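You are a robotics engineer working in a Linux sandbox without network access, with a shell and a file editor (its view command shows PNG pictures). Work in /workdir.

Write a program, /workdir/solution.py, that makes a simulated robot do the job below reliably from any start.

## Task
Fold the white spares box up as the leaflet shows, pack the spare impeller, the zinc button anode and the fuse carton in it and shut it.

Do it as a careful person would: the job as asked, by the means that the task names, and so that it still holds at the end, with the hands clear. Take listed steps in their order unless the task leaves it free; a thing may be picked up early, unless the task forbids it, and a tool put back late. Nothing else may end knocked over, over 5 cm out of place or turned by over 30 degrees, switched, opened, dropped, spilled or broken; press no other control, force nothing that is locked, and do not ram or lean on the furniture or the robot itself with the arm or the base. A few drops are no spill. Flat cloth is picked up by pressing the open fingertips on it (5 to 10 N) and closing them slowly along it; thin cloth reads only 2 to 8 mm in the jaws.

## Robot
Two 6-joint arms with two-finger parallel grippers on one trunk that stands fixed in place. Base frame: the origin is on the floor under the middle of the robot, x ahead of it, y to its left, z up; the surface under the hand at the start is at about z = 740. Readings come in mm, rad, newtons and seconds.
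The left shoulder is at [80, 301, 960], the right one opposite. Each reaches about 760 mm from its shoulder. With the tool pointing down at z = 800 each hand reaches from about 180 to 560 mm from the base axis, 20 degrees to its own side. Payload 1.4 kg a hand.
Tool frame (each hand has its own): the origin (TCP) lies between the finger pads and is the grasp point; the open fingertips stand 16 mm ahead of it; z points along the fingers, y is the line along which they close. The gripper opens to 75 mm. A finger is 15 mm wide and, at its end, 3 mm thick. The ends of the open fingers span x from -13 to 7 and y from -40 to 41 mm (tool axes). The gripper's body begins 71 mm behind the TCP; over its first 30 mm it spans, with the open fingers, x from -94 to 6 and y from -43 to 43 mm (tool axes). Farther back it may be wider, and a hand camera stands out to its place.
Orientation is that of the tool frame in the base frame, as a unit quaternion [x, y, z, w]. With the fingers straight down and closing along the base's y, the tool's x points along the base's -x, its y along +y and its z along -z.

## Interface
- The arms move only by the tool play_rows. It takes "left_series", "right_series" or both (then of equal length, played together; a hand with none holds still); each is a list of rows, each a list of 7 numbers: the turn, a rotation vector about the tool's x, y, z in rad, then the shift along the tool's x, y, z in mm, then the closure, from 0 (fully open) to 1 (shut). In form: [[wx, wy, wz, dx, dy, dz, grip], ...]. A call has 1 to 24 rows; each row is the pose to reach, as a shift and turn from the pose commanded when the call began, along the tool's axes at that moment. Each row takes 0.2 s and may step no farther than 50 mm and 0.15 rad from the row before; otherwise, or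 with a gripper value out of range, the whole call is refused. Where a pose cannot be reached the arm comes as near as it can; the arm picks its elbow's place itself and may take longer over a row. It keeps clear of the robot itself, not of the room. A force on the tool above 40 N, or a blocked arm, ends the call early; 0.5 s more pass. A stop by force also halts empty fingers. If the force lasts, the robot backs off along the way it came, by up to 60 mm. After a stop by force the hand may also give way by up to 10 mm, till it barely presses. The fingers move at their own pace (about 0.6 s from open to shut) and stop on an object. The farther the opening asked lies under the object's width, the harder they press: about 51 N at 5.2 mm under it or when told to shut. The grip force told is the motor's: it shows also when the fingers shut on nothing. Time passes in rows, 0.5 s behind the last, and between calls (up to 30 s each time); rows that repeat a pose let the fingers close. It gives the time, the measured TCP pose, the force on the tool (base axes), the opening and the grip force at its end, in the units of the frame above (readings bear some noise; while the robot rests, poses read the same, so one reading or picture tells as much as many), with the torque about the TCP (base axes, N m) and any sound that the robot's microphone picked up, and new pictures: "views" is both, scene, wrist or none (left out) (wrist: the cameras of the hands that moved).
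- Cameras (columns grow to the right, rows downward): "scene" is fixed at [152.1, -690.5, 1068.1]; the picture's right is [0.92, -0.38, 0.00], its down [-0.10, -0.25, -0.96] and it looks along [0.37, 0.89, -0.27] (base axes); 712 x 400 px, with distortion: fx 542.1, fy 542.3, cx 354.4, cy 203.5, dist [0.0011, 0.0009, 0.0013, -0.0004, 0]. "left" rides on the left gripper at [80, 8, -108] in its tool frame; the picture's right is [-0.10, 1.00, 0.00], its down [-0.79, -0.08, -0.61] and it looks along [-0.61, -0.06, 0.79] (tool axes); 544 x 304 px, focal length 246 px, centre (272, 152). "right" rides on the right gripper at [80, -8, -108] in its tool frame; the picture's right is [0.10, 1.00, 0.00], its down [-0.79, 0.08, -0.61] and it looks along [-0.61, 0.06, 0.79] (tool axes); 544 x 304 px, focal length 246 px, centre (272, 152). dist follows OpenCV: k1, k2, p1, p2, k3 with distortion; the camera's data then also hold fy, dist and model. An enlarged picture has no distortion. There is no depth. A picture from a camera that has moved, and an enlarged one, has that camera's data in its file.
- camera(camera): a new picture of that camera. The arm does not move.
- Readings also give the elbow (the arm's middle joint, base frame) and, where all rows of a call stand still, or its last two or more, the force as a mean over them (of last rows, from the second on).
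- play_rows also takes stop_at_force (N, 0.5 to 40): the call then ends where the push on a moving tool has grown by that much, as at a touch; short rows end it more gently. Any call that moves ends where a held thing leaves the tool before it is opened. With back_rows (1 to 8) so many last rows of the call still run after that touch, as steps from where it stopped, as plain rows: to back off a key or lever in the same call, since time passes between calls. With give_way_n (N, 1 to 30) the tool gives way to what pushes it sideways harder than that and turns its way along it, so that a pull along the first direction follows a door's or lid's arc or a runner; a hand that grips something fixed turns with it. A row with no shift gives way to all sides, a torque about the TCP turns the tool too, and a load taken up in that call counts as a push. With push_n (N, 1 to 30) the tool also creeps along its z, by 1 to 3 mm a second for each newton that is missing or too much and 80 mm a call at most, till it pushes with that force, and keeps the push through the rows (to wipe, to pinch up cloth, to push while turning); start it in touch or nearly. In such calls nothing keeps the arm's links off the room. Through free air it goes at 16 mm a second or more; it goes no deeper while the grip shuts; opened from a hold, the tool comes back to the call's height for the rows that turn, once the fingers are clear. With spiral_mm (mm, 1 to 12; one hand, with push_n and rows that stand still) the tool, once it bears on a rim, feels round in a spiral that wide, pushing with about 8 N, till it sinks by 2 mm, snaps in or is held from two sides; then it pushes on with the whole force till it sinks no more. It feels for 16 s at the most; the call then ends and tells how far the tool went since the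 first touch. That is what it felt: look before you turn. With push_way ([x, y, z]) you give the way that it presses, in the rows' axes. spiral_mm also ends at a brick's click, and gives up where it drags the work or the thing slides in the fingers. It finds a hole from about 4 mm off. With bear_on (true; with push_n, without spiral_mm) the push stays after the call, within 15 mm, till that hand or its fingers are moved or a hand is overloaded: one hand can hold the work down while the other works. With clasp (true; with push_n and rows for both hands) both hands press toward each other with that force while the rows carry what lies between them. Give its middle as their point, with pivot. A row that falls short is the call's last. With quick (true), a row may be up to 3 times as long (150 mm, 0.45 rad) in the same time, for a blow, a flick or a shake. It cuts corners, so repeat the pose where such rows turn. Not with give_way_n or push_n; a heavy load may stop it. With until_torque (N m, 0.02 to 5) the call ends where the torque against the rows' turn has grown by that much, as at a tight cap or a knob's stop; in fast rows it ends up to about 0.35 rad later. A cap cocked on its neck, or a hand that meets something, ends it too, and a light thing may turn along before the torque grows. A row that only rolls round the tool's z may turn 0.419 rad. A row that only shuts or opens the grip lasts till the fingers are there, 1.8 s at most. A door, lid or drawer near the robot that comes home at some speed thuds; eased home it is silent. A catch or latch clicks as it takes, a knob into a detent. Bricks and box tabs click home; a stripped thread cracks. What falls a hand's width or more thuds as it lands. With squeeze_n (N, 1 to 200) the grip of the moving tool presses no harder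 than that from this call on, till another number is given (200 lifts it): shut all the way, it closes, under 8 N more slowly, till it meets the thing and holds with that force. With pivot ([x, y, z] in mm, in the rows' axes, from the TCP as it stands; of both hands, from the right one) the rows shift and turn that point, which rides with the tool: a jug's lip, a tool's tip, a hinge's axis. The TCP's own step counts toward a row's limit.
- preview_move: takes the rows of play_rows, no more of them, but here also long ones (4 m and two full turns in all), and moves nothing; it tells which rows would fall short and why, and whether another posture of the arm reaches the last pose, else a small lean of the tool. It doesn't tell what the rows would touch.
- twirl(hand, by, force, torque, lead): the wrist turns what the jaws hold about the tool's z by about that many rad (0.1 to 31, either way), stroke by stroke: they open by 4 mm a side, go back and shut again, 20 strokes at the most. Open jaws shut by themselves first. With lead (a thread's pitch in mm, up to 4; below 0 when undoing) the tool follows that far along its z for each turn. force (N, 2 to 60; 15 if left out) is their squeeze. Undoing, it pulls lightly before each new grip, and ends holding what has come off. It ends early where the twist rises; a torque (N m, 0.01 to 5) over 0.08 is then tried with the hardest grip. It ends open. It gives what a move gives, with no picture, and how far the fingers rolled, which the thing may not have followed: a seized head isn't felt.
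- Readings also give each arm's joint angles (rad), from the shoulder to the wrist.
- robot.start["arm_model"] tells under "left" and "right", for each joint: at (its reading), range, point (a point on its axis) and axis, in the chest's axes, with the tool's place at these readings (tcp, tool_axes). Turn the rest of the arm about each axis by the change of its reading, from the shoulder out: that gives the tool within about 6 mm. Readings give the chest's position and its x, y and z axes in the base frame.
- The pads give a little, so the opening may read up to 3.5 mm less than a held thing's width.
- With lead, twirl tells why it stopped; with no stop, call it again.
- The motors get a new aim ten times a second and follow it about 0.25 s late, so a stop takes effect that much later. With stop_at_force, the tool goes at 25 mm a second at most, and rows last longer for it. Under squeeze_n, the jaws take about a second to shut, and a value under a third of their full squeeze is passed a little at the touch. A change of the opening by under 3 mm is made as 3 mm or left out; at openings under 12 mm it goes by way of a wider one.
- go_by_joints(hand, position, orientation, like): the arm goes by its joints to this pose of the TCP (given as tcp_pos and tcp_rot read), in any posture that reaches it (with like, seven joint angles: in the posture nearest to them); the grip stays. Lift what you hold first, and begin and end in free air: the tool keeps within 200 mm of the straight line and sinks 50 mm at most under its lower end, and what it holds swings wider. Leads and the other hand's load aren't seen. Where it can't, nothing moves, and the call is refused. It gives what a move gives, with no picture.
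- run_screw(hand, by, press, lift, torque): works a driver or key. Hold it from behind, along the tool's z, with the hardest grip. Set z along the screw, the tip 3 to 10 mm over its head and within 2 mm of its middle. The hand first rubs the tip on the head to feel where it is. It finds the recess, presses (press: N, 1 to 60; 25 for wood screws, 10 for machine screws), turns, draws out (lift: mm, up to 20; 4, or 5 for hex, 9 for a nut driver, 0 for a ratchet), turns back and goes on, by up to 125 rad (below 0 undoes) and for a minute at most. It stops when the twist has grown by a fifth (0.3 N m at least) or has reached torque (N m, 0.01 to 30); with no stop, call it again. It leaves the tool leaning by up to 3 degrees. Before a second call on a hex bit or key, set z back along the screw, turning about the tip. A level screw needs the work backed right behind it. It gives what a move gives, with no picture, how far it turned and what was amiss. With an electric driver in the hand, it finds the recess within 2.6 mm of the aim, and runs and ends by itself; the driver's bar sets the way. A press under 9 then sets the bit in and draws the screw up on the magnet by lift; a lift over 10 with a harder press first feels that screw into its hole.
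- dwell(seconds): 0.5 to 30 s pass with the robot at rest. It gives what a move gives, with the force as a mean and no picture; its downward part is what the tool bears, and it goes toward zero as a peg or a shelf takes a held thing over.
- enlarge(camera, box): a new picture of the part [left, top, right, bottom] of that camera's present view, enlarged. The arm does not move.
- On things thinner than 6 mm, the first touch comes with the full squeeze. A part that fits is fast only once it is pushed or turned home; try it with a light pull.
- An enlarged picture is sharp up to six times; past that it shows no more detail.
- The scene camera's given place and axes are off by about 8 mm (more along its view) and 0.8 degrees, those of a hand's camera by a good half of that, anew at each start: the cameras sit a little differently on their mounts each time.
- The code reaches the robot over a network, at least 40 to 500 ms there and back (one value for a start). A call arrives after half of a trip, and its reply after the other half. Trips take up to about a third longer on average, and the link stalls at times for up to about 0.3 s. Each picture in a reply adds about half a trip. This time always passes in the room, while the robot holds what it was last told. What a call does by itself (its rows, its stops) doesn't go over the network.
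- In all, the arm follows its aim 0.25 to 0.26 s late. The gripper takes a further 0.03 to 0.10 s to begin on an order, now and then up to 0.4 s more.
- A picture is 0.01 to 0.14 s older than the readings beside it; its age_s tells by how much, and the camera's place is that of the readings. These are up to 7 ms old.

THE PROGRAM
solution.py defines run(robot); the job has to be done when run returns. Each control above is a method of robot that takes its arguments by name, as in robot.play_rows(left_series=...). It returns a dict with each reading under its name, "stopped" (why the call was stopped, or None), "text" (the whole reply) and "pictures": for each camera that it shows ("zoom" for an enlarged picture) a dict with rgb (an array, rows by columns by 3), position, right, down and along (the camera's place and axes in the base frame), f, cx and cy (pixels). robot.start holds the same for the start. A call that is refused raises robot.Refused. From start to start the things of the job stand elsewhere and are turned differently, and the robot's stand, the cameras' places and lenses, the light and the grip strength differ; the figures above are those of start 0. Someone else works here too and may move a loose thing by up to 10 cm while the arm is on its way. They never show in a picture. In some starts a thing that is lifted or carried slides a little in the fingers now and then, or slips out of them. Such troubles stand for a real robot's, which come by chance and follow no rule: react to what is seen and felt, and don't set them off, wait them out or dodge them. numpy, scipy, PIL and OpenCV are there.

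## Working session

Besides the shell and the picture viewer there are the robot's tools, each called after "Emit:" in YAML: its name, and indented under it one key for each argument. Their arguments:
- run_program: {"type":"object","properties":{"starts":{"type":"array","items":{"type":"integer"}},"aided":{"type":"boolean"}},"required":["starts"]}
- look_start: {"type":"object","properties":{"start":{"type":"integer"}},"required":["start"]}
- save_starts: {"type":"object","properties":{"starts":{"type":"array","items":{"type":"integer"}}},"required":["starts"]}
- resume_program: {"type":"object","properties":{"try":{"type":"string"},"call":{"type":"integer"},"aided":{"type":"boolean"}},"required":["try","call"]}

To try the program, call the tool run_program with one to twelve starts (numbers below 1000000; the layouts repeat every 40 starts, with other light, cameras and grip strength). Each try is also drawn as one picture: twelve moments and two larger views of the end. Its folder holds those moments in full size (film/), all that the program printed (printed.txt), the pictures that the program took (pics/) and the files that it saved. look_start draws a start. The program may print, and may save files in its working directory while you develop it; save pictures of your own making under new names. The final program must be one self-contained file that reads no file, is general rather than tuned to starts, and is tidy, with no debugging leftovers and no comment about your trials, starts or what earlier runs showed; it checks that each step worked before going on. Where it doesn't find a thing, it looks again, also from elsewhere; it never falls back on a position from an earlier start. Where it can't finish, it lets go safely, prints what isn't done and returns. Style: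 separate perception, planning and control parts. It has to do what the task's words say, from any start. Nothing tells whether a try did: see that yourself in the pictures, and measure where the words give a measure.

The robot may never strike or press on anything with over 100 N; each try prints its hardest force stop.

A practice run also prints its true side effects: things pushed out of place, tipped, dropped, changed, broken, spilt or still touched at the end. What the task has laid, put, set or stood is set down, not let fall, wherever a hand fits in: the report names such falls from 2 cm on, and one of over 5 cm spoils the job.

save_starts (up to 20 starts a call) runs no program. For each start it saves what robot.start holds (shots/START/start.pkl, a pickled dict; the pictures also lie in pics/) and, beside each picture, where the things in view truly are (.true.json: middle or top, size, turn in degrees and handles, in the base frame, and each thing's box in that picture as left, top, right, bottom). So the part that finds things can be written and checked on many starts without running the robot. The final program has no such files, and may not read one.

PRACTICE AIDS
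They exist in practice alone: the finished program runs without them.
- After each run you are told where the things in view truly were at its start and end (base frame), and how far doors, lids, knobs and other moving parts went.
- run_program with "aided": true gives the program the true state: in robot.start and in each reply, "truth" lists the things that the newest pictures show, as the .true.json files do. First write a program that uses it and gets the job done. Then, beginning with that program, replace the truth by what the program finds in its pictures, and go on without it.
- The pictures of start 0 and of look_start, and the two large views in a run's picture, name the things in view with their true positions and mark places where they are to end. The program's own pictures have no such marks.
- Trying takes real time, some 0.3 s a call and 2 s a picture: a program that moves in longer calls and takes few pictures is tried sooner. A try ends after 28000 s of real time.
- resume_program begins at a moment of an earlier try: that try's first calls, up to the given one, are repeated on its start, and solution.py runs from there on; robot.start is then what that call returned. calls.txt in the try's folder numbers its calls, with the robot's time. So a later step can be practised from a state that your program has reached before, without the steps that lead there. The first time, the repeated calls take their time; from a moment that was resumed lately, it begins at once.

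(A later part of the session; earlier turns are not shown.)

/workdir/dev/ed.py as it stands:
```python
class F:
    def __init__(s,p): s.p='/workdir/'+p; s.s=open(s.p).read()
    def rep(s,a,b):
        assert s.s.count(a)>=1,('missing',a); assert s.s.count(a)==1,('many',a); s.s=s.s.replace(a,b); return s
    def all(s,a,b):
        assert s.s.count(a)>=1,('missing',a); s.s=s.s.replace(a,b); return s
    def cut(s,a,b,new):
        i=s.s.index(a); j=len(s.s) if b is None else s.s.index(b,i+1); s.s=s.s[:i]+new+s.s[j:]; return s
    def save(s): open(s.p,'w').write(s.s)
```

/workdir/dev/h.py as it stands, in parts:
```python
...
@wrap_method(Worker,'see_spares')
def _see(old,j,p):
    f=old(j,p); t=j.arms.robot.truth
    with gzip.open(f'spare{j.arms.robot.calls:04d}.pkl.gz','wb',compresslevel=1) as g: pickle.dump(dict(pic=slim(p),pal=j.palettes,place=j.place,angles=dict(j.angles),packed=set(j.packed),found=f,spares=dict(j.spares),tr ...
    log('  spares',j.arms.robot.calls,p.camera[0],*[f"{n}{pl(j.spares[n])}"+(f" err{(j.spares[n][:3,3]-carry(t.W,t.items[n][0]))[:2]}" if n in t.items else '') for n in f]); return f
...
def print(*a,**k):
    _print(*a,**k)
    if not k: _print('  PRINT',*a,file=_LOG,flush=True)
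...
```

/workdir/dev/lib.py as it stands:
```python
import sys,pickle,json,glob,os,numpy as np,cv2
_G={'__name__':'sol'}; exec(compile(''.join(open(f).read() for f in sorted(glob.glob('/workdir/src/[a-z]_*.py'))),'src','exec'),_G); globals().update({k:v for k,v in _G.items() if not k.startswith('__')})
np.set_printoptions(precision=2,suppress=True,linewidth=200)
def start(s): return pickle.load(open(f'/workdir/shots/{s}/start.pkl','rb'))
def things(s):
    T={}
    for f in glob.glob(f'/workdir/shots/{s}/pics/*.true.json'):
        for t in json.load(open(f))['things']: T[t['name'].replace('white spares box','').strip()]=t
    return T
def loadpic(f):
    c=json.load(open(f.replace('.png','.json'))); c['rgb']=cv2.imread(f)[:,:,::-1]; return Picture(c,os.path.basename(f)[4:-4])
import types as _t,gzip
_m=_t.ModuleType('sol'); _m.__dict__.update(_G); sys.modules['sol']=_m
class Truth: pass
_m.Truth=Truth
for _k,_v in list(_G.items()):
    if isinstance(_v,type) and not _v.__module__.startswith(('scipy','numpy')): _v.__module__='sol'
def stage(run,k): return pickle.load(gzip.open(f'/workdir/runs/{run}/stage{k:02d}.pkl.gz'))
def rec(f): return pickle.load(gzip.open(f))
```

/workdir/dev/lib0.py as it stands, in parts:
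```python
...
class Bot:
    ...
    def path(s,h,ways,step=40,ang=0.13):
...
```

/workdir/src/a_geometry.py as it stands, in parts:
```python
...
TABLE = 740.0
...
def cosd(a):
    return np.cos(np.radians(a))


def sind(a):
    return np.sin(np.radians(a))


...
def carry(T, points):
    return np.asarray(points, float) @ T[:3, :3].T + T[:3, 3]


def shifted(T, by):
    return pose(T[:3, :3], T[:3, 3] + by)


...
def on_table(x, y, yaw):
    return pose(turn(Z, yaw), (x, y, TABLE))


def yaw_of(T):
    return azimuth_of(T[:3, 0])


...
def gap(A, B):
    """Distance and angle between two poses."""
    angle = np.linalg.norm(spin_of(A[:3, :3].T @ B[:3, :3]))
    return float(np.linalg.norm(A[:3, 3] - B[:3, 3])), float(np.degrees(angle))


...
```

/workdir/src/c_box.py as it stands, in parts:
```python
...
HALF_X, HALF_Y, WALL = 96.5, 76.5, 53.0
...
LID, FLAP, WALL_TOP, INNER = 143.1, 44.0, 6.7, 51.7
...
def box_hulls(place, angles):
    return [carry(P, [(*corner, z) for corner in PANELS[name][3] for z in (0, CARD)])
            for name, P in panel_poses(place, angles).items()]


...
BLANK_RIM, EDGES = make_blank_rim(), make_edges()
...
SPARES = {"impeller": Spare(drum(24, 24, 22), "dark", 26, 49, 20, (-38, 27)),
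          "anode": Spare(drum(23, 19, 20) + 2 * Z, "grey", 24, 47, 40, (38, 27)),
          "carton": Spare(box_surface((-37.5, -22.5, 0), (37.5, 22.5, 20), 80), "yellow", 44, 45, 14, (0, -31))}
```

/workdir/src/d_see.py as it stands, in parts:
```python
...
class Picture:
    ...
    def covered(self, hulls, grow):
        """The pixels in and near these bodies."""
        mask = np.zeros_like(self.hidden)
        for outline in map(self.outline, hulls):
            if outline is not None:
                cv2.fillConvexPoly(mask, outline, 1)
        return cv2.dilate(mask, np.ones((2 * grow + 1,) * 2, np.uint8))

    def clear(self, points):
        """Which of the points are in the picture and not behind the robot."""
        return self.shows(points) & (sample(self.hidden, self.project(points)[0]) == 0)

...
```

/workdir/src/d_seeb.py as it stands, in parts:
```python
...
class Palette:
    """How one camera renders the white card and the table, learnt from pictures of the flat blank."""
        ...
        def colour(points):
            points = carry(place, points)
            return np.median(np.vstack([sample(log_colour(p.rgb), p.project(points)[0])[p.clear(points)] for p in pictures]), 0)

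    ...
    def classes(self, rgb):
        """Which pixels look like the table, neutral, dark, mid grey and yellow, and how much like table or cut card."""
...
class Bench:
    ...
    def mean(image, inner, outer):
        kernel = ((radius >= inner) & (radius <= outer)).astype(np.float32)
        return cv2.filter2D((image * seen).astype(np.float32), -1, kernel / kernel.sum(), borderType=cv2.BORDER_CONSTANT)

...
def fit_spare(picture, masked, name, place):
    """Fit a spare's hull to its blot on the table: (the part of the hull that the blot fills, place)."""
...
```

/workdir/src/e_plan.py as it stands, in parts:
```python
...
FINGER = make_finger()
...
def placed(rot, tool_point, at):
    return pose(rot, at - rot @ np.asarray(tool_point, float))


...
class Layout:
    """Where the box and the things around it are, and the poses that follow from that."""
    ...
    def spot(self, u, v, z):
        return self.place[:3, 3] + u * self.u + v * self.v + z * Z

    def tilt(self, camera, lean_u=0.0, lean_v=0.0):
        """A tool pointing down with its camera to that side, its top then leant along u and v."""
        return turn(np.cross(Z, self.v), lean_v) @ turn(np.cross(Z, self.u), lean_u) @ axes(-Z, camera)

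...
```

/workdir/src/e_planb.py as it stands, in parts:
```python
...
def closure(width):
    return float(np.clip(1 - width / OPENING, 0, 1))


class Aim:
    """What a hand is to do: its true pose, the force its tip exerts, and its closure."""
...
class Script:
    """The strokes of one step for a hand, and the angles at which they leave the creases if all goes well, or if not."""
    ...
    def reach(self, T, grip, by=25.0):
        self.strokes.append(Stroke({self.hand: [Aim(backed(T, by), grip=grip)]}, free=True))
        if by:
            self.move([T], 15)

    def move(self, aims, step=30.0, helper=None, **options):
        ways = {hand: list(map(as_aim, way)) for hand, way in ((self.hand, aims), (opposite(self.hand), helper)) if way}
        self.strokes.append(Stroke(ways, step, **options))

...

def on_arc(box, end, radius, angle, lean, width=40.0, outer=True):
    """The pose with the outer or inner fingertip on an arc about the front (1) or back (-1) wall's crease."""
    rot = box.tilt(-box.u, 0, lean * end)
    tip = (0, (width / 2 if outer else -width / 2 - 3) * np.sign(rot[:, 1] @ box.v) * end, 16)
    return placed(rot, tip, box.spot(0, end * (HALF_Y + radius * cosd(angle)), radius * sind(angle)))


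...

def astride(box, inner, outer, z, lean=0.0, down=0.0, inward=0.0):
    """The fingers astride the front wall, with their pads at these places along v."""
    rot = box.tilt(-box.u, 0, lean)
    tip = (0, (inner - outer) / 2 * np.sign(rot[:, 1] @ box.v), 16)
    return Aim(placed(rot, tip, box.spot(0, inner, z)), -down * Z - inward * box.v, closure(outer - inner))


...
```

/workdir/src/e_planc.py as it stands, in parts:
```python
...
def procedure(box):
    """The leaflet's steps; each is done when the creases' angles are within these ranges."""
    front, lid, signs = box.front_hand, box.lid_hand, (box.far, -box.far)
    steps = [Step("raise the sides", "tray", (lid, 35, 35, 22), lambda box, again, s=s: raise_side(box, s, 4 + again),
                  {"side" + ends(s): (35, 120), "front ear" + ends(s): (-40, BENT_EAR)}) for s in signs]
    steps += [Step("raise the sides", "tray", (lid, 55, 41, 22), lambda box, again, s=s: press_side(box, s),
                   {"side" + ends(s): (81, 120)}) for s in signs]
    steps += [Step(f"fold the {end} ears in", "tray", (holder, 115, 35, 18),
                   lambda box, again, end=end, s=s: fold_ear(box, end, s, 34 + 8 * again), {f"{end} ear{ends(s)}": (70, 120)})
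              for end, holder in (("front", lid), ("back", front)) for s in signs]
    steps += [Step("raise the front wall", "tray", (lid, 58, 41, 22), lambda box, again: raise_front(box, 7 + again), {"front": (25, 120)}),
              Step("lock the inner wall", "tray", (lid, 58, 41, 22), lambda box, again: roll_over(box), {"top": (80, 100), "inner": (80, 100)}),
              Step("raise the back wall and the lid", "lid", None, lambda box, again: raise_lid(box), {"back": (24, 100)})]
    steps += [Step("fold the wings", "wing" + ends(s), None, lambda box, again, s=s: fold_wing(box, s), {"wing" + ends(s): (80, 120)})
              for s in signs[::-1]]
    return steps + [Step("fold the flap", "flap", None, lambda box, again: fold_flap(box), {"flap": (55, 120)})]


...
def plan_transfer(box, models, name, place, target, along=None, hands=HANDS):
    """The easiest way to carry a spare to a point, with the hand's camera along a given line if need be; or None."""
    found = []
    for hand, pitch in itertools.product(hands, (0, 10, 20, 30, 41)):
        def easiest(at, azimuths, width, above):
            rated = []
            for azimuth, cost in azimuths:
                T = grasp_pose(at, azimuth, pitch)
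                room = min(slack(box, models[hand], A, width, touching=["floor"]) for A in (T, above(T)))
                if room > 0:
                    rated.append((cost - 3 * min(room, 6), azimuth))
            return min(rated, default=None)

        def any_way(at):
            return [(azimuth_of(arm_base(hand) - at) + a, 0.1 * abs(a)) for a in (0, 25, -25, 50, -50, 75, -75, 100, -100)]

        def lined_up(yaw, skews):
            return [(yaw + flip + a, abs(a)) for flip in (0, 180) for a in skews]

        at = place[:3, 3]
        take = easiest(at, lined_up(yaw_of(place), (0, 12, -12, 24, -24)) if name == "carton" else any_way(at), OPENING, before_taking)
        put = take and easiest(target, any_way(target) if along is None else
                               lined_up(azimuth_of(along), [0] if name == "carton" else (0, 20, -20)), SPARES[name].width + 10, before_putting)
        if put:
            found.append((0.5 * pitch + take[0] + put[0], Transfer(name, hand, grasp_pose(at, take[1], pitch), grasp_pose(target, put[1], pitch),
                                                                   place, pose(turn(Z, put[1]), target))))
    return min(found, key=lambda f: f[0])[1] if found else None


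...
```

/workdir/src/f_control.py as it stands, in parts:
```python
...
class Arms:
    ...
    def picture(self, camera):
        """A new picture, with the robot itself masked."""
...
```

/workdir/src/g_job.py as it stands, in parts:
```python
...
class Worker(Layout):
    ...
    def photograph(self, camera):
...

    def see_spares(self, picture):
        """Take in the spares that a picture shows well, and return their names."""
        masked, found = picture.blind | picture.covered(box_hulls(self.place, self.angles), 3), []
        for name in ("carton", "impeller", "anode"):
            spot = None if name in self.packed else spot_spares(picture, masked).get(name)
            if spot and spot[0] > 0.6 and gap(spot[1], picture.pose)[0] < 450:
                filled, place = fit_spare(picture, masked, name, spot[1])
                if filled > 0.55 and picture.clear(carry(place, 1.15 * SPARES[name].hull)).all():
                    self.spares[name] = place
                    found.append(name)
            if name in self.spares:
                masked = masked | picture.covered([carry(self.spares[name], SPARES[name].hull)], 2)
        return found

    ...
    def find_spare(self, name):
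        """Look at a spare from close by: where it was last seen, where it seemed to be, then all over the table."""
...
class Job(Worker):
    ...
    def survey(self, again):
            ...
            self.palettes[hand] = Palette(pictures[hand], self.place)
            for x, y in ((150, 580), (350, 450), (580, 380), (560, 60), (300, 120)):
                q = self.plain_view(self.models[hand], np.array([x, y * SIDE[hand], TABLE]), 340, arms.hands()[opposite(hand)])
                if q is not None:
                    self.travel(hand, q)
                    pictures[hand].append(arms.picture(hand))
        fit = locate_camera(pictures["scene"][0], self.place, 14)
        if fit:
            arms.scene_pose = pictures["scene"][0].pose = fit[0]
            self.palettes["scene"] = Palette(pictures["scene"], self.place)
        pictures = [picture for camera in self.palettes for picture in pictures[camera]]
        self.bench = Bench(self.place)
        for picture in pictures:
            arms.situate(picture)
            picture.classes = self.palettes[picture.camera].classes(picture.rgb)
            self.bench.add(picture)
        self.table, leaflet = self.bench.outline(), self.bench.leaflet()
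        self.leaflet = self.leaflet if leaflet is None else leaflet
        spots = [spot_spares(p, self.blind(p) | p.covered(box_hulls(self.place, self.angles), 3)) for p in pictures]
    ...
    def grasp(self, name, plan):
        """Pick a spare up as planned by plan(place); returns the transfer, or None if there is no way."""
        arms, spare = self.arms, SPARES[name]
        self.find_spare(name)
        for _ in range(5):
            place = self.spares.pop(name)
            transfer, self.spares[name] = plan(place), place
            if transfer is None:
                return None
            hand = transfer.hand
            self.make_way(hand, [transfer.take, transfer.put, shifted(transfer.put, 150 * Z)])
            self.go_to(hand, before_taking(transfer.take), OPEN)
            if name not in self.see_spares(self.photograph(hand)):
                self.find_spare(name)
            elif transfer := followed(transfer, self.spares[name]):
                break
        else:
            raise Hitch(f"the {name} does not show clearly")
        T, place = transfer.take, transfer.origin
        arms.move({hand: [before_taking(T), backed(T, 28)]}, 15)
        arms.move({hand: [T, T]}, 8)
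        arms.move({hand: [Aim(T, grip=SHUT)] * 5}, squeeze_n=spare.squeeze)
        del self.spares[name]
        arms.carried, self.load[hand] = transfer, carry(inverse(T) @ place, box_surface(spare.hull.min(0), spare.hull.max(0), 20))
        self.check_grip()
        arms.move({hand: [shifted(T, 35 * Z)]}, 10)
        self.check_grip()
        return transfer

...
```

Emit:
resume_program:
  try: "077_start138"
  call: 260
  aided: true

```text
start 138: the program ran to its end; ended at 1025 s after 169 calls; force stops 0; side effects: spares box is still touched; picture: runs/081_start138/film.png
truly, at the start (base frame, mm): white spares box middle [362.0, 74.0, 741.0], turned -154.0 degrees; spare impeller middle [548.0, 431.0, 751.0], turned 5.0 degrees; white spares box inside top [363.0, 72.0, 743.0], turned -154.0 degrees; zinc button anode middle [349.0, 401.0, 750.0], turned -58.0 degrees; fuse carton middle [312.0, -291.0, 750.0], turned 34.0 degrees; white spares box right back ear middle [296.0, -72.0, 741.0], turned to 0.0 degrees (shut 90.0, open 0.0); white spares box right side middle [251.0, 21.0, 741.0], turned to 0.0 degrees (shut 90.0, open 0.0); white spares box right lid wing middle [349.0, -159.0, 741.0], turned to 0.0 degrees (shut 90.0, open 0.0); white spares box back wall middle [407.0, -19.0, 741.0], turned to -0.0 degrees (shut 90.0, open 0.0); white spares box inner wall middle [292.0, 220.0, 741.0], turned to -0.0 degrees (shut 90.0, open 0.0); white spares box wall top middle [305.0, 194.0, 741.0], turned to -0.0 degrees (shut 90.0, open 0.0); white spares box lid middle [449.0, -108.0, 741.0], turned to 0.0 degrees (shut 90.0, open 0.0); white spares box front wall middle [318.0, 167.0, 741.0], turned to -0.0 degrees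 (shut 90.0, open 0.0); white spares box right front ear middle [207.0, 113.0, 741.0], turned to -0.0 degrees (shut 90.0, open 0.0); white spares box left front ear middle [429.0, 219.0, 741.0], turned to -0.0 degrees (shut 90.0, open 0.0); white spares box lid flap middle [490.0, -192.0, 741.0], turned to 0.0 degrees (shut 90.0, open 0.0)
truly, at the end (base frame, mm): white spares box middle [411.0, 32.0, 741.0], turned -179.0 degrees; spare impeller middle [548.0, 431.0, 751.0], turned 5.0 degrees; white spares box inside top [411.0, 30.0, 743.0], turned -179.0 degrees; zinc button anode middle [349.0, 401.0, 750.0], turned -58.0 degrees; fuse carton middle [320.0, -474.0, 750.0], turned -37.0 degrees; white spares box inner wall middle [409.0, 194.0, 742.0], turned to 0.9 degrees (shut 90.0, open 0.0); white spares box back wall middle [412.0, -71.0, 742.0], turned to 0.3 degrees (shut 90.0, open 0.0); white spares box wall top middle [409.0, 165.0, 742.0], turned to 0.8 degrees (shut 90.0, open 0.0); white spares box right back ear middle [343.0, -44.0, 769.0], turned to 87.3 degrees (shut 90.0, open 0.0); white spares box left back ear middle [480.0, -42.0, 769.0], turned to 86.6 degrees (shut 90.0, open 0.0); white spares box front wall middle [410.0, 135.0, 742.0], turned to -0.0 degrees (shut 90.0, open 0.0); white spares box right side middle [313.0, 31.0, 768.0], turned to 87.1 degrees (shut 90.0, open 0.0); white spares box left side middle [508.0, 33.0, 768.0], turned to 87.7 degrees (shut 90.0, open 0.0); white spares box left front ear middle [478.0, 108.0, 769.0], turned to 86.5 degrees (shut 90.0, open 0.0); white spares box right front ear middle [341.0, 106.0, 769.0], turned to 86.2 degrees (shut 90.0, open 0.0); white spares box lid middle [414.0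, -169.0, 742.0], turned to -0.3 degrees (shut 90.0, open 0.0)
truly, parts that move: white spares box right back ear turns from 90 (shut) to 0 (open) degrees: 0 at the start, 0 to 87.6 on the way, 87.3 at the end; white spares box right side turns from 90 (shut) to 0 (open) degrees: 0 at the start, 0 to 87.4 on the way, 87.1 at the end; white spares box right lid wing turns from 90 (shut) to 0 (open) degrees: 0 at the start, 0 to 0.3 on the way, 0.3 at the end; white spares box back wall turns from 90 (shut) to 0 (open) degrees: -0 at the start, -0.1 to 0.3 on the way, 0.3 at the end; white spares box inner wall turns from 90 (shut) to 0 (open) degrees: -0 at the start, -0.1 to 7.3 on the way, 0.9 at the end; white spares box wall top turns from 90 (shut) to 0 (open) degrees: -0 at the start, -0 to 8.3 on the way, 0.8 at the end; white spares box lid turns from 90 (shut) to 0 (open) degrees: 0 at the start, -0.3 to 0 on the way, -0.3 at the end; white spares box front wall turns from 90 (shut) to 0 (open) degrees: -0 at the start, -0 to 13.6 on the way, -0 at the end
```

```bash
cd /workdir && cat runs/081_start138/log.txt | cut -c1-200 | tail -n +6
```

```text
  look 268 l1 (399,35,-179.5) mis 1.01 d0.9 f=0 [2s] err(-1.1,0.1,0.2) f:0/0
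variant 8 2 0 7 L8 f7.5 s19 N6.6 | L15 f7.1 s19 N6.6 | L22 f7.1 s19 N6.9 | L29 f6.1 s18 N6.5 | L36 f0.0 s0 N3.3
variant 8 2 0 4 L8 f7.9 s17 N3.6 | L15 f7.8 s20 N6.6 | L22 f7.6 s19 N6.7 | L29 f6.9 s19 N6.2 | L36 f0.2 s1 N2.5
variant 8 12 0 7 L8 f8.0 s18 N6.1 | L15 f7.7 s19 N6.2 | L22 f7.7 s20 N6.1 | L29 f9.0 s21 N5.6 | L36 f13.5 s29 N2.5 | L43 f13.6 s29 N1.1
variant 8 12 0 4 L8 f8.5 s18 N3.2 | L15 f8.1 s20 N5.9 | L22 f8.4 s21 N6.0 | L29 f8.9 s21 N5.6 | L36 f12.5 s27 N3.0 | L43 f13.3 s28 N1.4
variant 3 2 0 4 L3 f8.0 s16 N3.2 | L15 f7.4 s18 N6.2 | L22 f7.2 s18 N6.3 | L29 f6.9 s18 N6.0 | L36 f0.0 s1 N1.0
variant 3 12 0 4 L3 f7.8 s17 N2.9 | L15 f7.6 s19 N6.0 | L22 f7.6 s19 N6.1 | L29 f7.2 s18 N5.7 | L36 f-0.0 s1 N0.8
variant 14 2 0 4 L14 f8.0 s17 N3.3 | L15 f7.8 s18 N5.8 | L22 f7.6 s20 N6.1 | L29 f7.3 s19 N5.8 | L36 f0.0 s0 N1.1
variant 14 12 0 4 L14 f8.1 s17 N3.2 | L15 f7.9 s18 N5.8 | L22 f7.6 s19 N6.0 | L29 f7.2 s18 N5.6 | L36 f-0.0 s1 N0.8
variant 8 2 20 4 L8 f7.9 s16 N3.0 | L15 f7.9 s18 N5.7 | L22 f6.6 s18 N5.9 | L29 f10.8 s24 N3.9 | L36 f12.4 s26 N2.9 | L43 f12.7 s27 N1.3
variant 8 12 20 4 L8 f8.2 s17 N3.0 | L15 f8.1 s19 N5.4 | L22 f9.0 s21 N5.4 | L29 f10.8 s24 N3.7 | L36 f12.3 s26 N2.6 | L43 f12.4 s26 N1.4
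variant 14 12 20 4 L14 f8.5 s18 N3.1 | L15 f8.5 s20 N5.6 | L22 f8.3 s20 N5.5 | L29 f10.1 s23 N4.1 | L36 f11.9 s25 N2.5 | L43 f12.6 s26 N1.2
variant 8 12 -20 4 L8 f8.2 s17 N2.5 | L15 f8.0 s19 N5.4 | L22 f8.1 s20 N5.6 | L29 f10.1 s23 N3.6 | L36 f11.2 s24 N2.6 | L43 f11.5 s24 N1.8
  saved 10 429
```

```bash
cd /workdir; for d in runs/073_* runs/077_*; do awk -v d=$d '/^STAGE/{st=$2} /PRINT A try/{print d, "stage",st, $0}' $d/log.txt; done | cut -c1-150; sed -n '66,92p' runs/073_start102/log.txt | cut -c1-170; grep -B8 -A6 "A try failed" runs/077_start130/log.txt | cut -c1-170
```

```text
runs/073_start101 stage 1   PRINT A try failed, as stopped in row 21 (right hand): the arm was blocked (hand on something outside); the commanded pose
runs/073_start102 stage 10   PRINT A try failed, as the card does not stay folded
runs/073_start102 stage 10   PRINT A try failed, as the card does not stay folded
runs/073_start102 stage 10   PRINT A try failed, as the card does not stay folded
runs/073_start102 stage 17   PRINT A try failed, as the box has been moved
runs/073_start109 stage 11   PRINT A try failed, as the right jaws read 15.5 mm where they should hold card
runs/073_start109 stage 11   PRINT A try failed, as the inner wall's tabs do not click home
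runs/073_start109 stage 11   PRINT A try failed, as the right jaws read 49.2 mm where they should hold card
runs/073_start109 stage 11   PRINT A try failed, as the inner wall's tabs do not click home
runs/073_start83 stage 11   PRINT A try failed, as the inner wall's tabs do not click home
runs/073_start88 stage 17   PRINT A try failed, as stopped in row 10 (left hand): the held thing left the tool; the commanded pose is now the measured
runs/073_start96 stage 11   PRINT A try failed, as the right jaws read 16.9 mm where they should hold card
runs/077_start130 stage 15   PRINT A try failed, as the right jaws read 0.0 mm where they should hold card
runs/077_start132 stage 18   PRINT A try failed, as the carton does not show clearly
runs/077_start132 stage 18   PRINT A try failed, as the carton does not show clearly
runs/077_start132 stage 18   PRINT A try failed, as the carton does not show clearly
runs/077_start132 stage 18   PRINT A try failed, as the carton does not show clearly
runs/077_start138 stage 10   PRINT A try failed, as the card does not stay folded
runs/077_start138 stage 10   PRINT A try failed, as the card does not stay folded
runs/077_start138 stage 10   PRINT A try failed, as the card does not stay folded
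runs/077_start138 stage 10   PRINT A try failed, as the card does not stay folded
  script hold_floor 263-268 w0.0
   hold reads [-2.7  1.5 22.1] -> [-2.7  1.5 22.1] push [  0.   0. -22.]
  look 270 r1 (408,-14,7.5) mis 0.93 d0.8 f=0 [2s] err(-0.6,1.4,0.1) f:0/0
  script raise_front 270-280 w40.3
  look 282 r1 (408,-15,7.5) mis 0.91 d0.8 f=-0 [3s] err(-0.8,1.2,0.1) f:-0/1
  PRINT A try failed, as the card does not stay folded
  look 288 l1 (408,-15,7.3) mis 0.74 d0.8 f=-0 [2s] err(-0.5,0.3,-0.1) f:-0/1
  script hold_floor 288-294 w0.0
   hold reads [-1.6  2.7 25.1] -> [-1.6  2.7 25.1] push [  0.   0. -22.]
  look 297 r1 (408,-15,7.3) mis 0.91 d0.8 f=-0 [2s] err(-0.6,1.1,-0.1) f:-0/1
  script raise_front 297-305 w39.9
  look 307 r1 (408,-15,7.6) mis 0.86 d0.8 f=-0 [4s] err(-1.0,0.3,0.3) f:-0/0
  PRINT A try failed, as the card does not stay folded
  look 313 l1 (410,-15,7.1) mis 0.71 d0.8 f=-0 [2s] err(1.3,0.0,-0.3) f:-0/0
  script hold_floor 313-318 w0.0
   hold reads [-1.7  0.5 22.4] -> [-1.7  0.5 22.4] push [  0.   0. -22.]
  look 321 r1 (408,-14,7.4) mis 0.91 d0.8 f=-0 [2s] err(-0.3,1.1,0.0) f:-0/0
  script raise_front 321-328 w39.9
  look 330 r1 (408,-14,7.4) mis 0.92 d0.8 f=-0 [4s] err(-1.2,0.8,-0.0) f:-0/0
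  PRINT A try failed, as the card does not stay folded
  look 336 l1 (408,-18,7.5) mis 0.71 d0.8 f=0 [2s] err(-1.0,-2.6,0.1) f:0/0
  script hold_floor 336-342 w0.0
   hold reads [ 2.3 -0.9 19. ] -> [ 2.3 -0.9 19. ] push [  0.   0. -22.]
  look 345 r1 (409,-15,7.5) mis 0.91 d0.8 f=0 [2s] err(-0.5,-0.1,0.1) f:0/0
  script raise_front 345-355 w39.5
  look 357 r1 (407,-13,7.8) mis 1.17 d0.8 f=39 [4s] err(-2.0,1.4,0.4) f:39/38
  saved 10 357
STAGE 14 fold the wings call 364 clock 1007 13:30:40
  look 369 r1 (457,159,168.4) mis 0.95 d0.8  [3s] err(1.5,-0.7,0.1) 
  script fold_wing 369-379 w22.0
  look 381 r1 (457,157,168.1) mis 0.92 d1.0 w-=91 [2s] err(0.4,0.1,0.2) lid:8/4 flap:13/-9 w-:91/90
  saved 14 381
STAGE 15 fold the flap call 381 clock 1071 13:31:36
  look 387 r1 (424,145,-174.2) mis 1.02 d0.9  [4s] err(1.3,-0.7,-0.4) w+:86/89
  script fold_flap 387-393 w0.0
  PRINT A try failed, as the right jaws read 0.0 mm where they should hold card
  look 405 l3 (424,143,-174.3) mis 0.91 d0.7 b=38 lid=3 flap=-2 [11s] err(-0.2,-0.2,-0.1) b:38/38 lid:3/4 flap:-2/-9
  script hold_front 405-410 w8.7
   hold reads [ 1.5 -0.2  9.3] -> [ 1.5 -0.2  9.3] push [ 0.  0. -8.]
  look 414 r2 (425,141,-174.2) mis 0.99 d0.7 flap=-2 [6s] err(-0.4,-0.4,-0.0) flap:-2/-9
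  script fold_flap 414-423 w26.0
  look 425 r1 (422,142,-174.4) mis 1.01 d0.9 flap=73 [3s] err(1.2,-1.5,0.2) flap:73/72
```

```bash
cd /workdir && cat src/d_seec.py; grep -n "mean(" src/d_see.py | cut -c1-170
```

```text
GOOD_FIT = 1.5  # pixels
CAMERA_DOUBT = np.r_[0.8, 0.8, 1.0, np.radians([0.25] * 3)]  # how far a calibrated camera's pose may be off


def nudged(picture, x):
    picture = copy.copy(picture)
    picture.pose = picture.pose @ nudge(x)
    return picture


class BoxShape:
    """The box at a place and with these creases, as a camera would see it."""

    FACES = [np.array([[(*corner, z) for corner in panel[3]] for z in (0, CARD)]) for panel in PANELS.values()]

    def __init__(self, place, angles):
        self.place, self.angles = place, angles
        self.poses = np.array(list(panel_poses(place, angles).values()))
        P = self.poses[EDGES.panel]
        self.corners = EDGES.corners @ P[:, :3, :3].transpose(0, 2, 1) + P[:, None, :3, 3]
        self.normals, self.middles = np.einsum("nij,nj->ni", P[:, :3, :3], EDGES.normal), self.corners.mean(1)

    def changed(self, names, steps):
        """The shape after steps in x, y, yaw and the named creases."""
        place = on_table(*(np.r_[self.place[:2, 3], yaw_of(self.place)] + steps[:3]))
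        return BoxShape(place, {**self.angles, **{name: self.angles[name] + float(step) for name, step in zip(names, steps[3:])}})

    def in_sight(self, eye):
        """Which pieces of edge no panel hides from the eye."""
        points, seen = np.vstack([self.middles + 0.8 * self.normals, eye]), np.ones(len(self.middles), bool)
        for name, P in zip(PANELS, self.poses):
            local = (points - P[:3, 3]) @ P[:3, :3] - CARD / 2 * Z
            way = local[-1] - local[:-1]
            part = -local[:-1, 2] / (way[:, 2] + 1e-9)
            seen &= (part < 0.003) | (part > 1) | (beside(name, local[:-1] + part[:, None] * way) > 0)
        return seen

    def drawn(self, picture, fine=3):
        """For each pixel, the parts of it that show what is behind the box, and cut edges."""
        def corners(points):
            return np.round(16 * ((np.clip(picture.project(points)[0], -2000, 2000) + 0.5) * fine - 0.5)).astype(np.int32)

        eye, image = picture.pose[:3, 3], np.full((*picture.size[::-1] * fine, 2), (255, 0), np.uint8)
        for faces, P in zip(self.FACES, self.poses):
            for face in corners(carry(P, faces)):
                cv2.fillPoly(image, [face], (0, 0), shift=4)
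        shown = EDGES.cut & (((eye - self.middles) * self.normals).sum(1) > 0) & self.in_sight(eye)
        for quad in corners(self.corners[shown]):
            cv2.fillConvexPoly(image, quad, (0, 255), shift=4)
        image = cv2.resize(image, tuple(picture.size), interpolation=cv2.INTER_AREA).astype(np.float32) / 255
        return image[..., 0], image[..., 1]

    def expected(self, picture, behind, fine=3):
        """How brown each pixel should be."""
        rest, cut = self.drawn(picture, fine)
        return rest * behind + cut * np.maximum(0.7, cv2.dilate(rest * behind, np.ones((5, 5), np.uint8)))

    def knowledge(self, picture, others):
        """How sharply a picture would tell this shape from each of the others (an information matrix)."""
        edges = cv2.morphologyEx(self.expected(picture, 1 - picture.blind, 1), cv2.MORPH_GRADIENT, np.ones((5, 5), np.uint8))
        pixels = picture.project(self.middles)[0]
        good = picture.clear(self.middles) & self.in_sight(picture.pose[:3, 3]) & (sample(edges, pixels) > 0.5)
        along = np.diff(picture.project(self.corners[:, :2])[0], axis=1)[:, 0]
        across = along[:, ::-1] * (1, -1) / np.sqrt(40 * np.linalg.norm(along, axis=1, keepdims=True) + 1e-6)
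        moved = [picture.project(other.middles)[0] for other in others] + [nudged(picture, x).project(self.middles)[0] for x in np.diag(CAMERA_DOUBT)]
        J, n = ((np.array(moved) - pixels) * across).sum(-1)[:, good], len(others)
        H = J @ J.T
        return H[:n, :n] - H[:n, n:] @ np.linalg.solve(H[n:, n:] + np.eye(6), H[n:, :n])


class Doubt:
    """How unsure pictures leave the box's place and the creases that matter, in units of what will do."""

    def __init__(self, shape, subject, loose, pictures):
        names = list(subject) + [name for name in loose if name not in subject]
        self.spread = np.r_[6, 6, 2, [12 if name in subject else 3 for name in names]]
        self.enough = np.r_[1.6, 1.6, 0.6, [3.0] * len(subject)]
        self.shape, self.others = shape, [shape.changed(names, step) for step in np.diag(self.spread / 10)]
        self.known = np.eye(len(self.spread)) + sum(100 * shape.knowledge(picture, self.others) for picture in pictures)

    def left(self, another=None):
        known = self.known if another is None else self.known + 100 * self.shape.knowledge(another, self.others)
        return (self.spread * np.sqrt(np.diag(np.linalg.inv(known))))[:len(self.enough)] / self.enough


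class BoxFit:
    """Fits the box's place and creases to pictures, by drawing it and comparing."""

    def __init__(self, pictures, shape):
        self.pictures, self.first, self.shape = list(pictures), shape, shape
        self.behind = [np.where(p.blind > 0, p.classes["brown"], 1) for p in pictures]
        self.errors = np.zeros((len(pictures), 6))

    def difference(self, k, shape, blur, error=0):
        picture, skip = nudged(self.pictures[k], (self.errors[k] + error) * CAMERA_DOUBT), max(1, int(blur))
        difference = (shape.expected(picture, self.behind[k], 3 if blur < 3 else 1) - picture.classes["brown"]) * (picture.hidden == 0)
        return skip * cv2.GaussianBlur(difference, (0, 0), blur)[::skip, ::skip].ravel()

    def cost(self, shape, blur=2.0):
        return sum(float(np.square(self.difference(k, shape, blur)).sum()) for k in range(len(self.pictures)))

    def refine(self, doubt, blurs):
        """Gauss-Newton steps on ever sharper pictures; doubt tells how unsure each free crease is."""
        names, spread, n = list(doubt), np.r_[25, 25, 8, list(doubt.values())], 3 + len(doubt)
        for blur in blurs:
            steps = np.r_[0.5, 0.5, 0.15, [0.7] * len(names)] * blur
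            pairs = [(self.shape.changed(names, step), self.shape.changed(names, -step)) for step in np.diag(steps)]
            g = np.r_[np.r_[0, 0, 0, [self.shape.angles[name] - self.first.angles[name] for name in names]] / spread, self.errors.ravel()]
            H, weight = np.eye(len(g)), 0.2 * blur / max(1, blur / 2) ** 2
            for k in range(len(self.pictures)):
                J = [(self.difference(k, a, blur) - self.difference(k, b, blur)) * size for (a, b), size in zip(pairs, spread / steps / 2)]
                J += [(self.difference(k, self.shape, blur, e) - self.difference(k, self.shape, blur, -e)) / 2 for e in np.eye(6 * (blur < 3))]
                J, own = np.array(J), np.r_[:n, n + 6 * k:len(J) + 6 * k]
                H[np.ix_(own, own)] += weight * J @ J.T
                g[own] += weight * J @ self.difference(k, self.shape, blur)
            x = -np.linalg.solve(H, g)
            self.shape, self.errors = self.shape.changed(names, spread * x[:n]), self.errors + x[n:].reshape(-1, 6)

    def choose(self, options, blur):
        """Take on the best of these sets of creases; one far from what was expected has to fit clearly better."""
        def rating(shape):
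            away = max(abs(shape.angles[name] - self.first.angles[name]) for name in CREASES)
            return self.cost(shape, blur) * blur + min(away, 30.0)

        self.shape = min([self.shape] + [BoxShape(self.shape.place, {**self.shape.angles, **option}) for option in options], key=rating)

    def misfit(self):
        """How far (pixels) the edges in the pictures lie from the drawn ones, on average."""
        off = length = 0.0
        for k, picture in enumerate(self.pictures):
            edges = cv2.morphologyEx(self.shape.expected(picture, 1.0 - picture.blind), cv2.MORPH_GRADIENT, np.ones((3, 3), np.uint8))
            edges[cv2.dilate(picture.blind, np.ones((5, 5), np.uint8)) > 0] = 0
            near = cv2.dilate(edges, np.ones((15, 15), np.uint8)) > 0.5
            off, length = off + np.abs(self.difference(k, self.shape, 1))[near.ravel()].sum(), length + edges.sum() / 2
        return (off + 300) / (length + 30)


def shifted_box(picture, place, angles):
    """Where the box's outline covers the card best, if it has been pushed away from this place."""
    cell, half, eye = 5.0, 100, picture.pose[:3, 3]
    grid = np.stack(np.meshgrid(*[np.arange(-half, half + 1) * cell] * 2, indexing="ij"), -1)
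    points = np.dstack([grid, np.zeros(grid.shape[:2])]) + place[:3, 3]
    pixels, shown = picture.project(points)[0], picture.shows(points)
    card, table = (sample(picture.classes[name].astype(np.float32), pixels) for name in ("neutral", "table"))
    unhidden, open_ground = (shown & (sample(mask, pixels) == 0) for mask in (picture.hidden, picture.blind))
    body = np.zeros(grid.shape[:2], np.uint8)
    for hull in box_hulls(place, angles):
        cast = eye + (hull - eye) * ((eye[2] - TABLE) / np.maximum(eye[2] - hull[:, 2:], 20))
        cv2.fillConvexPoly(body, cv2.convexHull(np.round((cast - place[:3, 3])[:, 1::-1] / cell + half).astype(np.int32)), 1)
    ring = cv2.dilate(body, np.ones((9, 9), np.uint8)) - body
    found = []
    for yaw in range(-40, 41, 5):
        M = cv2.getRotationMatrix2D((half, half), yaw, 1)
        score = sum(cv2.filter2D(image.astype(np.float32), -1, cv2.warpAffine(kernel.astype(np.float32), M, body.shape),
                                 borderType=cv2.BORDER_CONSTANT) for image, kernel in
                    ((card * open_ground - 2 * table * unhidden, body), ((table - card) * open_ground, ring)))
        score[np.linalg.norm(grid, axis=-1) > 160] = -np.inf
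        i = np.unravel_index(score.argmax(), score.shape)
        found.append((float(score[i]) - abs(yaw), *(place[:2, 3] + grid[i]), yaw_of(place) + yaw))
    return on_table(*max(found)[1:])


def locate_box(pictures, place, angles, before, loose):
    """Fit the box. A loose crease may have crept; one that has been worked may be anywhere between its old and new angles."""
    worked = [name for name in CREASES if angles[name] != before[name]]
    doubt = {**dict.fromkeys(loose, 3.0), **dict.fromkeys(worked, 20.0)}
    partly = [{name: before[name] + s * (angles[name] - before[name]) for name in worked} for s in np.linspace(0, 0.8, 5)]
    fits = []
    for pushed, as_expected in itertools.product((False, True), (True, False)):
        fit = BoxFit(pictures, BoxShape(shifted_box(pictures[0], place, angles) if pushed else place, angles))
        if not as_expected:
            fit.choose(partly, 6)
            if fit.shape.angles == angles:
                continue
        fit.refine({}, (9, 7, 5, 4, 3))
        fit.choose(partly[:5 * bool(worked)], 3)
        for name in worked:
            low, high = sorted((angles[name], before[name]))
            fit.choose([{name: angle} for angle in np.arange(max(low - 20, -15), high + 25, 5.0)], 3)
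        fit.refine(doubt, (3, 2, 2))
        fits.append(fit)
        if min(fit.misfit() for fit in fits) < GOOD_FIT * (0.7 if as_expected else 1):
            break
    return min(fits, key=lambda fit: fit.cost(fit.shape))
201:        tips.append(corner + (np.array([columns[end].mean(), rows[end].mean()]) + 0.5) / 4 - 0.5)
```

```bash
cd /workdir && grep -n "np.median\|np.mean(\|np.average" src/*.py | cut -c1-200; cat > /tmp/t4.py <<'EOF'
import sys; sys.path.insert(0,'/workdir/dev')
from lib import *
j,calls,truth=stage('077_start132',0)
print({k:vars(v) for k,v in j.palettes.items()})
EOF
python3 /tmp/t4.py; sed -n '/^class Bench/,/^def closed\|^def spot_spares/p' src/d_seeb.py
```

```text
src/b_arm.py:168:        return float(np.sqrt(np.mean(np.square(left))))
src/d_see.py:135:    white = seen & (brown < 0.05) & (level > (1.25 * np.median(level[bench]) if bench.any() else 90))
src/d_seeb.py:17:            return np.median(np.vstack([sample(log_colour(p.rgb), p.project(points)[0])[p.clear(points)] for p in pictures]), 0)
{'left': {'white': array([-0.07, -0.06,  5.22], dtype=float32), 'table': array([0.17, 0.18, 4.65], dtype=float32)}, 'right': {'white': array([-0.12, -0.07,  5.2 ], dtype=float32), 'table': array([0.12, 0.16, 4.63], dtype=float32)}, 'scene': {'white': array([nan, nan, nan], dtype=float32), 'table': array([nan, nan, nan], dtype=float32)}}
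class Bench:
    """A plan of the table, from the votes of many pictures."""

    CELL, LOW, SHAPE = 5.0, np.array([-200.0, -900.0]), (250, 360)

    def __init__(self, blank):
        self.blank = blank
        self.grid = np.stack(np.meshgrid(*map(np.arange, self.SHAPE), indexing="ij"), -1) * self.CELL + self.LOW
        self.points = np.concatenate([self.grid, np.full(self.SHAPE + (1,), TABLE)], -1)
        self.votes = {name: np.zeros(self.SHAPE, np.float32) for name in ("all", "table", "neutral")}

    def add(self, picture):
        rays = self.points - picture.pose[:3, 3]
        steep = -rays[..., 2] / np.linalg.norm(rays, axis=-1)
        weight = picture.clear(self.points) * (steep > 0.2) * steep
        card = on_blank(carry(inverse(self.blank), self.points), 8)
        pixels = picture.project(self.points)[0]
        self.votes["all"] += weight * ~card
        for name, image in (("table", picture.classes["table"] & picture.classes["bare"]), ("neutral", picture.classes["neutral"])):
            self.votes[name] += weight * ~card * sample(image.astype(np.float32), pixels)

    def share(self, name):
        return self.votes[name] / (self.votes["all"] + 0.2)

    def leaflet(self):
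        """The middle of the leaflet's foot, with x pointing to its back."""
        half = LEAFLET_SIZE[0] / 2
        x, y = np.meshgrid(*[np.arange(-50, 51) * self.CELL] * 2, indexing="ij")
        body = ((x > 0) & (x < 90) & (np.abs(y) < half)).astype(np.float32)
        around = ((x > -35) & (x < 25) & (np.abs(y) < half + 35)) * (1 - body)
        table, neutral = self.share("table"), self.share("neutral")
        found = []
        for yaw in range(-80, 81, 2):
            M = cv2.getRotationMatrix2D((50, 50), yaw, 1)
            score = sum(cv2.filter2D(image, -1, cv2.warpAffine(kernel.astype(np.float32), M, (101, 101)), borderType=cv2.BORDER_CONSTANT)
                        for image, kernel in ((neutral - 3 * table, body), (2 * table - neutral, around)))
            score[np.hypot(*np.moveaxis(self.grid, -1, 0)) < 380] = -np.inf
            i = np.unravel_index(score.argmax(), score.shape)
            found.append((float(score[i]) / body.sum(), *self.grid[i], yaw))
        score, x, y, yaw = max(found)
        return on_table(x, y, yaw) if score > 0.5 else None

    def outline(self):
        """The rectangle that the table fills."""
        seen = self.votes["all"] / (self.votes["all"] + 0.2)
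        evidence = self.share("table") + self.share("neutral") - 0.6 * seen
        away = np.linalg.norm(self.grid - self.blank[:2, 3], axis=-1)

        def limit(along, within, start):
            bins = np.clip((along[within] - start) / self.CELL + 1, 0, 200).astype(int)
            sums = np.cumsum(np.bincount(bins, evidence[within], 201))
            return sums.max(), start + self.CELL * sums.argmax()

        found = []
        for yaw in range(-60, 61, 2):
            x, y = np.moveaxis(self.grid @ turn(Z, yaw)[:2, :2], -1, 0)
            x0, y0 = self.blank[:2, 3] @ turn(Z, yaw)[:2, :2]
            score, near = limit(-x, away < 480, 60 - x0)
            within = (x > 20 - near) & (x < 400 - near)
            found.append((score - 3 * abs(yaw), yaw, -near, -limit(-y, within, 250 - y0)[1], limit(y, within, 250 + y0)[1]))
        return Table(*max(found)[1:])


def closed(mask, size):
```

```bash
cd /workdir && cat > /tmp/e2.py <<'EOF'
import sys; sys.path.insert(0,'dev')
from ed import F
F('src/e_planb.py').cut('def on_arc(box,','def astride(box','''def on_arc(box, end, radius, angle, lean, width=40.0, outer=True, pitch=0.0):
    """The pose with the outer or inner fingertip on an arc about the front (1) or back (-1) wall's crease."""
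    rot = box.tilt(-box.u, pitch, lean * end)
    tip = (np.clip(-pitch, -6, 6), (width / 2 if outer else -width / 2 - 3) * np.sign(rot[:, 1] @ box.v) * end, 16)
    return placed(rot, tip, box.spot(0, end * (HALF_Y + radius * cosd(angle)), radius * sind(angle)))


def raise_front(box, bite=12.0):
    """Lift the flat front end by the friction of a pad's corner on its edge, slip that finger under it and crease the front wall."""
    def pad(radius, angle, lean, inward=0.0, down=0.0):
        pitch = np.interp(angle, [20, 45], [-16, 0])
        return Aim(on_arc(box, 1, radius, angle, lean, pitch=pitch), -inward * box.v - down * Z)

    length = WALL + WALL_TOP + INNER
    script, start = Script(box.front_hand, {"front": 38.0}), pad(length + 9, 0, 8).T
    script.reach(shifted(start, 10 * Z), closure(40))
    script.move([shifted(start, 3 * Z)] + [pad(length + beyond, 0, 8, *push) for beyond, *push in
                                           ((9, 0, 2), (0, 1, 2), (-1, 3, 2), (-1, 3, bite), (-2, 4, bite), (-2, 4, 2))], 5)
    script.move([pad(length - 3, k, 8, 4) for k in (0, 3, 6, 9, 12, 12)], 5)
    script.move([pad(length - 3, 12, lean, 6.5) for lean in (15, 22, 29, 29, 36, 36)] + [pad(96, 15, 38, 3.5)], 5)
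    script.move([pad(*k) for k in ((96, 25, 36, 3), (96, 35, 28, 2.5), (96, 45, 22, 2), (95, 55, 20, 2), (92, 65, 20, 2), (92, 86, 20, 2))], 6)
    script.move([pad(95, k, 20) for k in (75, 60, 45)] + [shifted(pad(95, 42, 20).T, 50 * Z)], 10)
    return script


''').save()
F('src/e_planc.py').rep('raise_front(box, 7 + again)','raise_front(box, 12 + again)').rep('itertools.product(hands, (0, 10, 20, 30, 41))','itertools.product(hands, (0, 10, 20, 30, 41, -12, -20, -28))').rep('found.append((0.5 * pitch + take[0]','found.append((max(0.5 * pitch, -2 * pitch) + take[0]').save()
F('src/g_job.py').rep('''    def see_spares(self, picture):
        """Take in the spares that a picture shows well, and return their names."""''','''    def see_spares(self, picture, expected=None):
        """Take in the spares that a picture shows well, and return their names; one just seen need not show its colour."""''').rep(
'''            if spot and spot[0] > 0.6 and gap(spot[1], picture.pose)[0] < 450:
                filled, place = fit_spare(picture, masked, name, spot[1])
                if filled > 0.55 and picture.clear(carry(place, 1.15 * SPARES[name].hull)).all():
                    self.spares[name] = place
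                    found.append(name)
''','''            guesses = [(spot[1], 0.55)] if spot and spot[0] > 0.6 and gap(spot[1], picture.pose)[0] < 450 else []
            for guess, enough in guesses + ([(self.spares[name], 0.7)] if name == expected else []):
                filled, place = fit_spare(picture, masked, name, guess)
                if filled > enough and picture.clear(carry(place, 1.15 * SPARES[name].hull)).all():
                    self.spares[name] = place
                    found.append(name)
                    break
''').rep('''            if name not in self.see_spares(self.photograph(hand)):
                self.find_spare(name)''','''            if name not in self.see_spares(self.photograph(hand), name):
                self.find_spare(name)''').rep('''        if fit:
            arms.scene_pose = pictures["scene"][0].pose = fit[0]
            self.palettes["scene"] = Palette(pictures["scene"], self.place)''','''        if fit and pictures["scene"][0].clear(carry(self.place, BLANK_RIM[0])).mean() > 0.3:
            arms.scene_pose = pictures["scene"][0].pose = fit[0]
            self.palettes["scene"] = Palette(pictures["scene"], self.place)''').save()
F('dev/h.py').rep('''def _see(old,j,p):
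    f=old(j,p);''','''def _see(old,j,p,*x):
    f=old(j,p,*x);''').save()
EOF
python3 /tmp/e2.py; cat dev/mock2.py; cat > /tmp/t5.py <<'EOF'
import sys; sys.path.insert(0,'/workdir/dev')
from tl import *
box=Layout(on_table(400,0,180))
for p in (-16,16):
    T=on_arc(box,1,112,0,8,pitch=p); f=carry(T,FINGER+(0,20,0)),carry(T,(FINGER+(0,20,0))*(1,-1,1)); print(p,[x[:,2].min()-TABLE for x in f],T[:3,2])
R=rec('runs/077_start132/spare0423.pkl.gz'); p=R['pic']; p.classes=R['pal'][p.camera].classes(p.rgb)
masked=p.blind|p.covered(box_hulls(R['place'],R['angles']),3)
f,pl=fit_spare(p,masked,'carton',R['spares']['carton']); print(f,pl[:2,3],yaw_of(pl),R['true']['carton'])
EOF
python3 /tmp/t5.py
```

```text
"""kinematic dry run with true perception: python3 dev/mock2.py LAYOUT..."""
import sys,pickle,os,json,time,numpy as np
os.makedirs('/tmp/mock',exist_ok=True); os.chdir('/tmp/mock'); sys.path.insert(0,'/workdir/dev')
from lib import *
from lib import _G
L=pickle.load(open('/workdir/layouts.pkl','rb'))
REAL=pickle.load(open('/workdir/real.pkl','rb')) if os.path.exists('/workdir/real.pkl') else {}
class Refused(Exception): pass
class M:
    Refused=Refused
    def __init__(m,st): m.start=st; m.r=dict(st); m.aim={h:forward(h,joints_read(h,st)) for h in HANDS}; m.calls=0; m.w=None
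    def put(m,h,T):
        q,room=solve_arm(h,T); sg=SIDE[h]; m.aim[h]=T
        m.r[h+'_joint angles']=[-sg*q[0],q[1],0,q[2],q[3],np.pi/2+sg*q[4],-sg*q[5]]; return room,q
    def play_rows(m,**k):
        m.r=dict(m.r,stopped=None,text=''); m.calls+=1
        for h in HANDS:
            rows=k.get(h+'_series')
            if rows:
                A=m.aim[h]; prev=A; assert len(rows)<=24
                for r in rows:
                    T=A@pose(spin(r[:3]),r[3:6]); d,a=gap(prev,T); prev=T
                    assert d<50 and a<8.59
                    m.put(h,T)
                m.r[h+'_grip_width']=75*(1-rows[-1][6])
        return m.r
    def dwell(m,seconds): return m.r
FULL=os.environ.get('FULL'); NOTE={}; CUR=['']
def note(k,v):
    k=CUR[0]+':'+k
    if v<NOTE.get(k,1e9): NOTE[k]=round(v)
_play=Arms.play
def play(a,series,**o):
    j=J[0]
    for h,rows in series.items():
        g=opposite(h)
        for i,(q,push,grip) in enumerate(rows):
            if i%3 and i<len(rows)-1: continue
            oth=a.model[g].tool(series[g][min(i,len(series[g])-1)][0]) if g in series else a.goal(g)
            c=j.clearances(h,a.model[h].tool(q),75*(1-grip),{},(oth,a.width(g))); c.pop('table'); c.pop('spares',0)
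            c['joint']=np.degrees(min((q-JOINT_LOW).min(),(JOINT_HIGH-q).min()))
            for k,v in c.items():
                if v<(-8 if k=='arm' else -2): note(k,v)
    _play(a,series,**o)
Arms.play=play; Arms.settle=lambda *a,**k:None
J=[None]
class MJ(Job):
    def survey(j,again):
        j.calibration=Calibration(j.models); d=L[j.s]; j.arms.play({h:[(PARK[h],NO_PUSH,OPEN)] for h in HANDS}); j.set_place(d['B'])
        if j.s in REAL: j.leaflet,j.table,j.spares=REAL[j.s][0],Table(*REAL[j.s][1]),dict(REAL[j.s][2])
        else:
            j.leaflet=d['L']; j.table=Table(*d['o']); T=things(j.s)
            for k,n in {'spare impeller':'impeller','zinc button anode':'anode','fuse carton':'carton'}.items(): j.spares[n]=on_table(*T[k]['centre'][:2],T[k].get('yaw',0))
        j.bench=Bench(j.place); j.bench.votes['all']+=5; j.bench.votes['table']+=5
        j.sites=plan_sites(j,j.models)
    def calibrate(j,*a): pass
    def look(j,hands,subject=(),doubt=1):
        h=hands[0]; j.otherwise={}
        if opposite(h) not in j.busy: j.park(opposite(h))
        q=j.box_view(j.models[h],j.arms.hands(),subject,[]) if FULL else j.plain_view(j.models[h],j.place[:3,3],320,j.arms.hands()[opposite(h)])
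        if q is None: note('noview',0)
        else: j.travel(h,q)
        j.seen=True
    def photograph(j,c): return None
    def see_spares(j,p): return list(j.spares)
    def check_grip(j,*a): pass
    def box_picture(j,h): return None
    def travel(j,h,q,grip=None):
        Job.travel(j,h,q,grip)
        if j.tight<-3: note('route',j.tight)
    def perform(j,s):
        s.strokes=[k._replace(reads=None) for k in s.strokes]; Job.perform(j,s); j.arms.clicks+=1
    def set_aside(j,name,taken):
        a=j.spares[name]; Job.set_aside(j,name,taken); j.moves.append(f"{name[0]}{a[:2,3].round().astype(int)}>{j.spares[name][:2,3].round().astype(int)}".replace(' ',','))
_G['locate_box']=lambda *a:type('F',(),{'misfit':lambda s:9})()
for s in map(int,sys.argv[1:]):
    if L[s]['L'] is None and s not in REAL: print(s,'no leaflet'); continue
    r=M(start(s)); j=MJ(Arms(r)); j.s=s; j.moves=[]; J[0]=j; NOTE.clear(); t=time.time(); res='ok'
    try:
        for k,(what,act) in enumerate(j.stages()): CUR[0]=str(k); j.persist(act)
    except Trouble as e: res=f'TROUBLE {what}: {e}'
    except KeyError as e: res='nodata'
    print(s,res,f"{time.time()-t:.0f}s c{r.calls}",' '.join(f"{n[0]}{x.place[0,3]:.0f},{x.place[1,3]:.0f}={x.score:.0f}" for n,x in j.sites.items() if n=='tray' or x.score<8),*j.moves,NOTE,flush=True)
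-16 [np.float64(-0.5539967388891682), np.float64(5.430446602393658)] [ 0.28 -0.13 -0.95]
16 [np.float64(-0.41751930288023686), np.float64(5.56692403840259)] [-0.28 -0.13 -0.95]
0.927922176500559 [ 526.5 -413. ] 79.5 (array([ 524.96, -410.72,  750.  ]), 80.0, 0)
```

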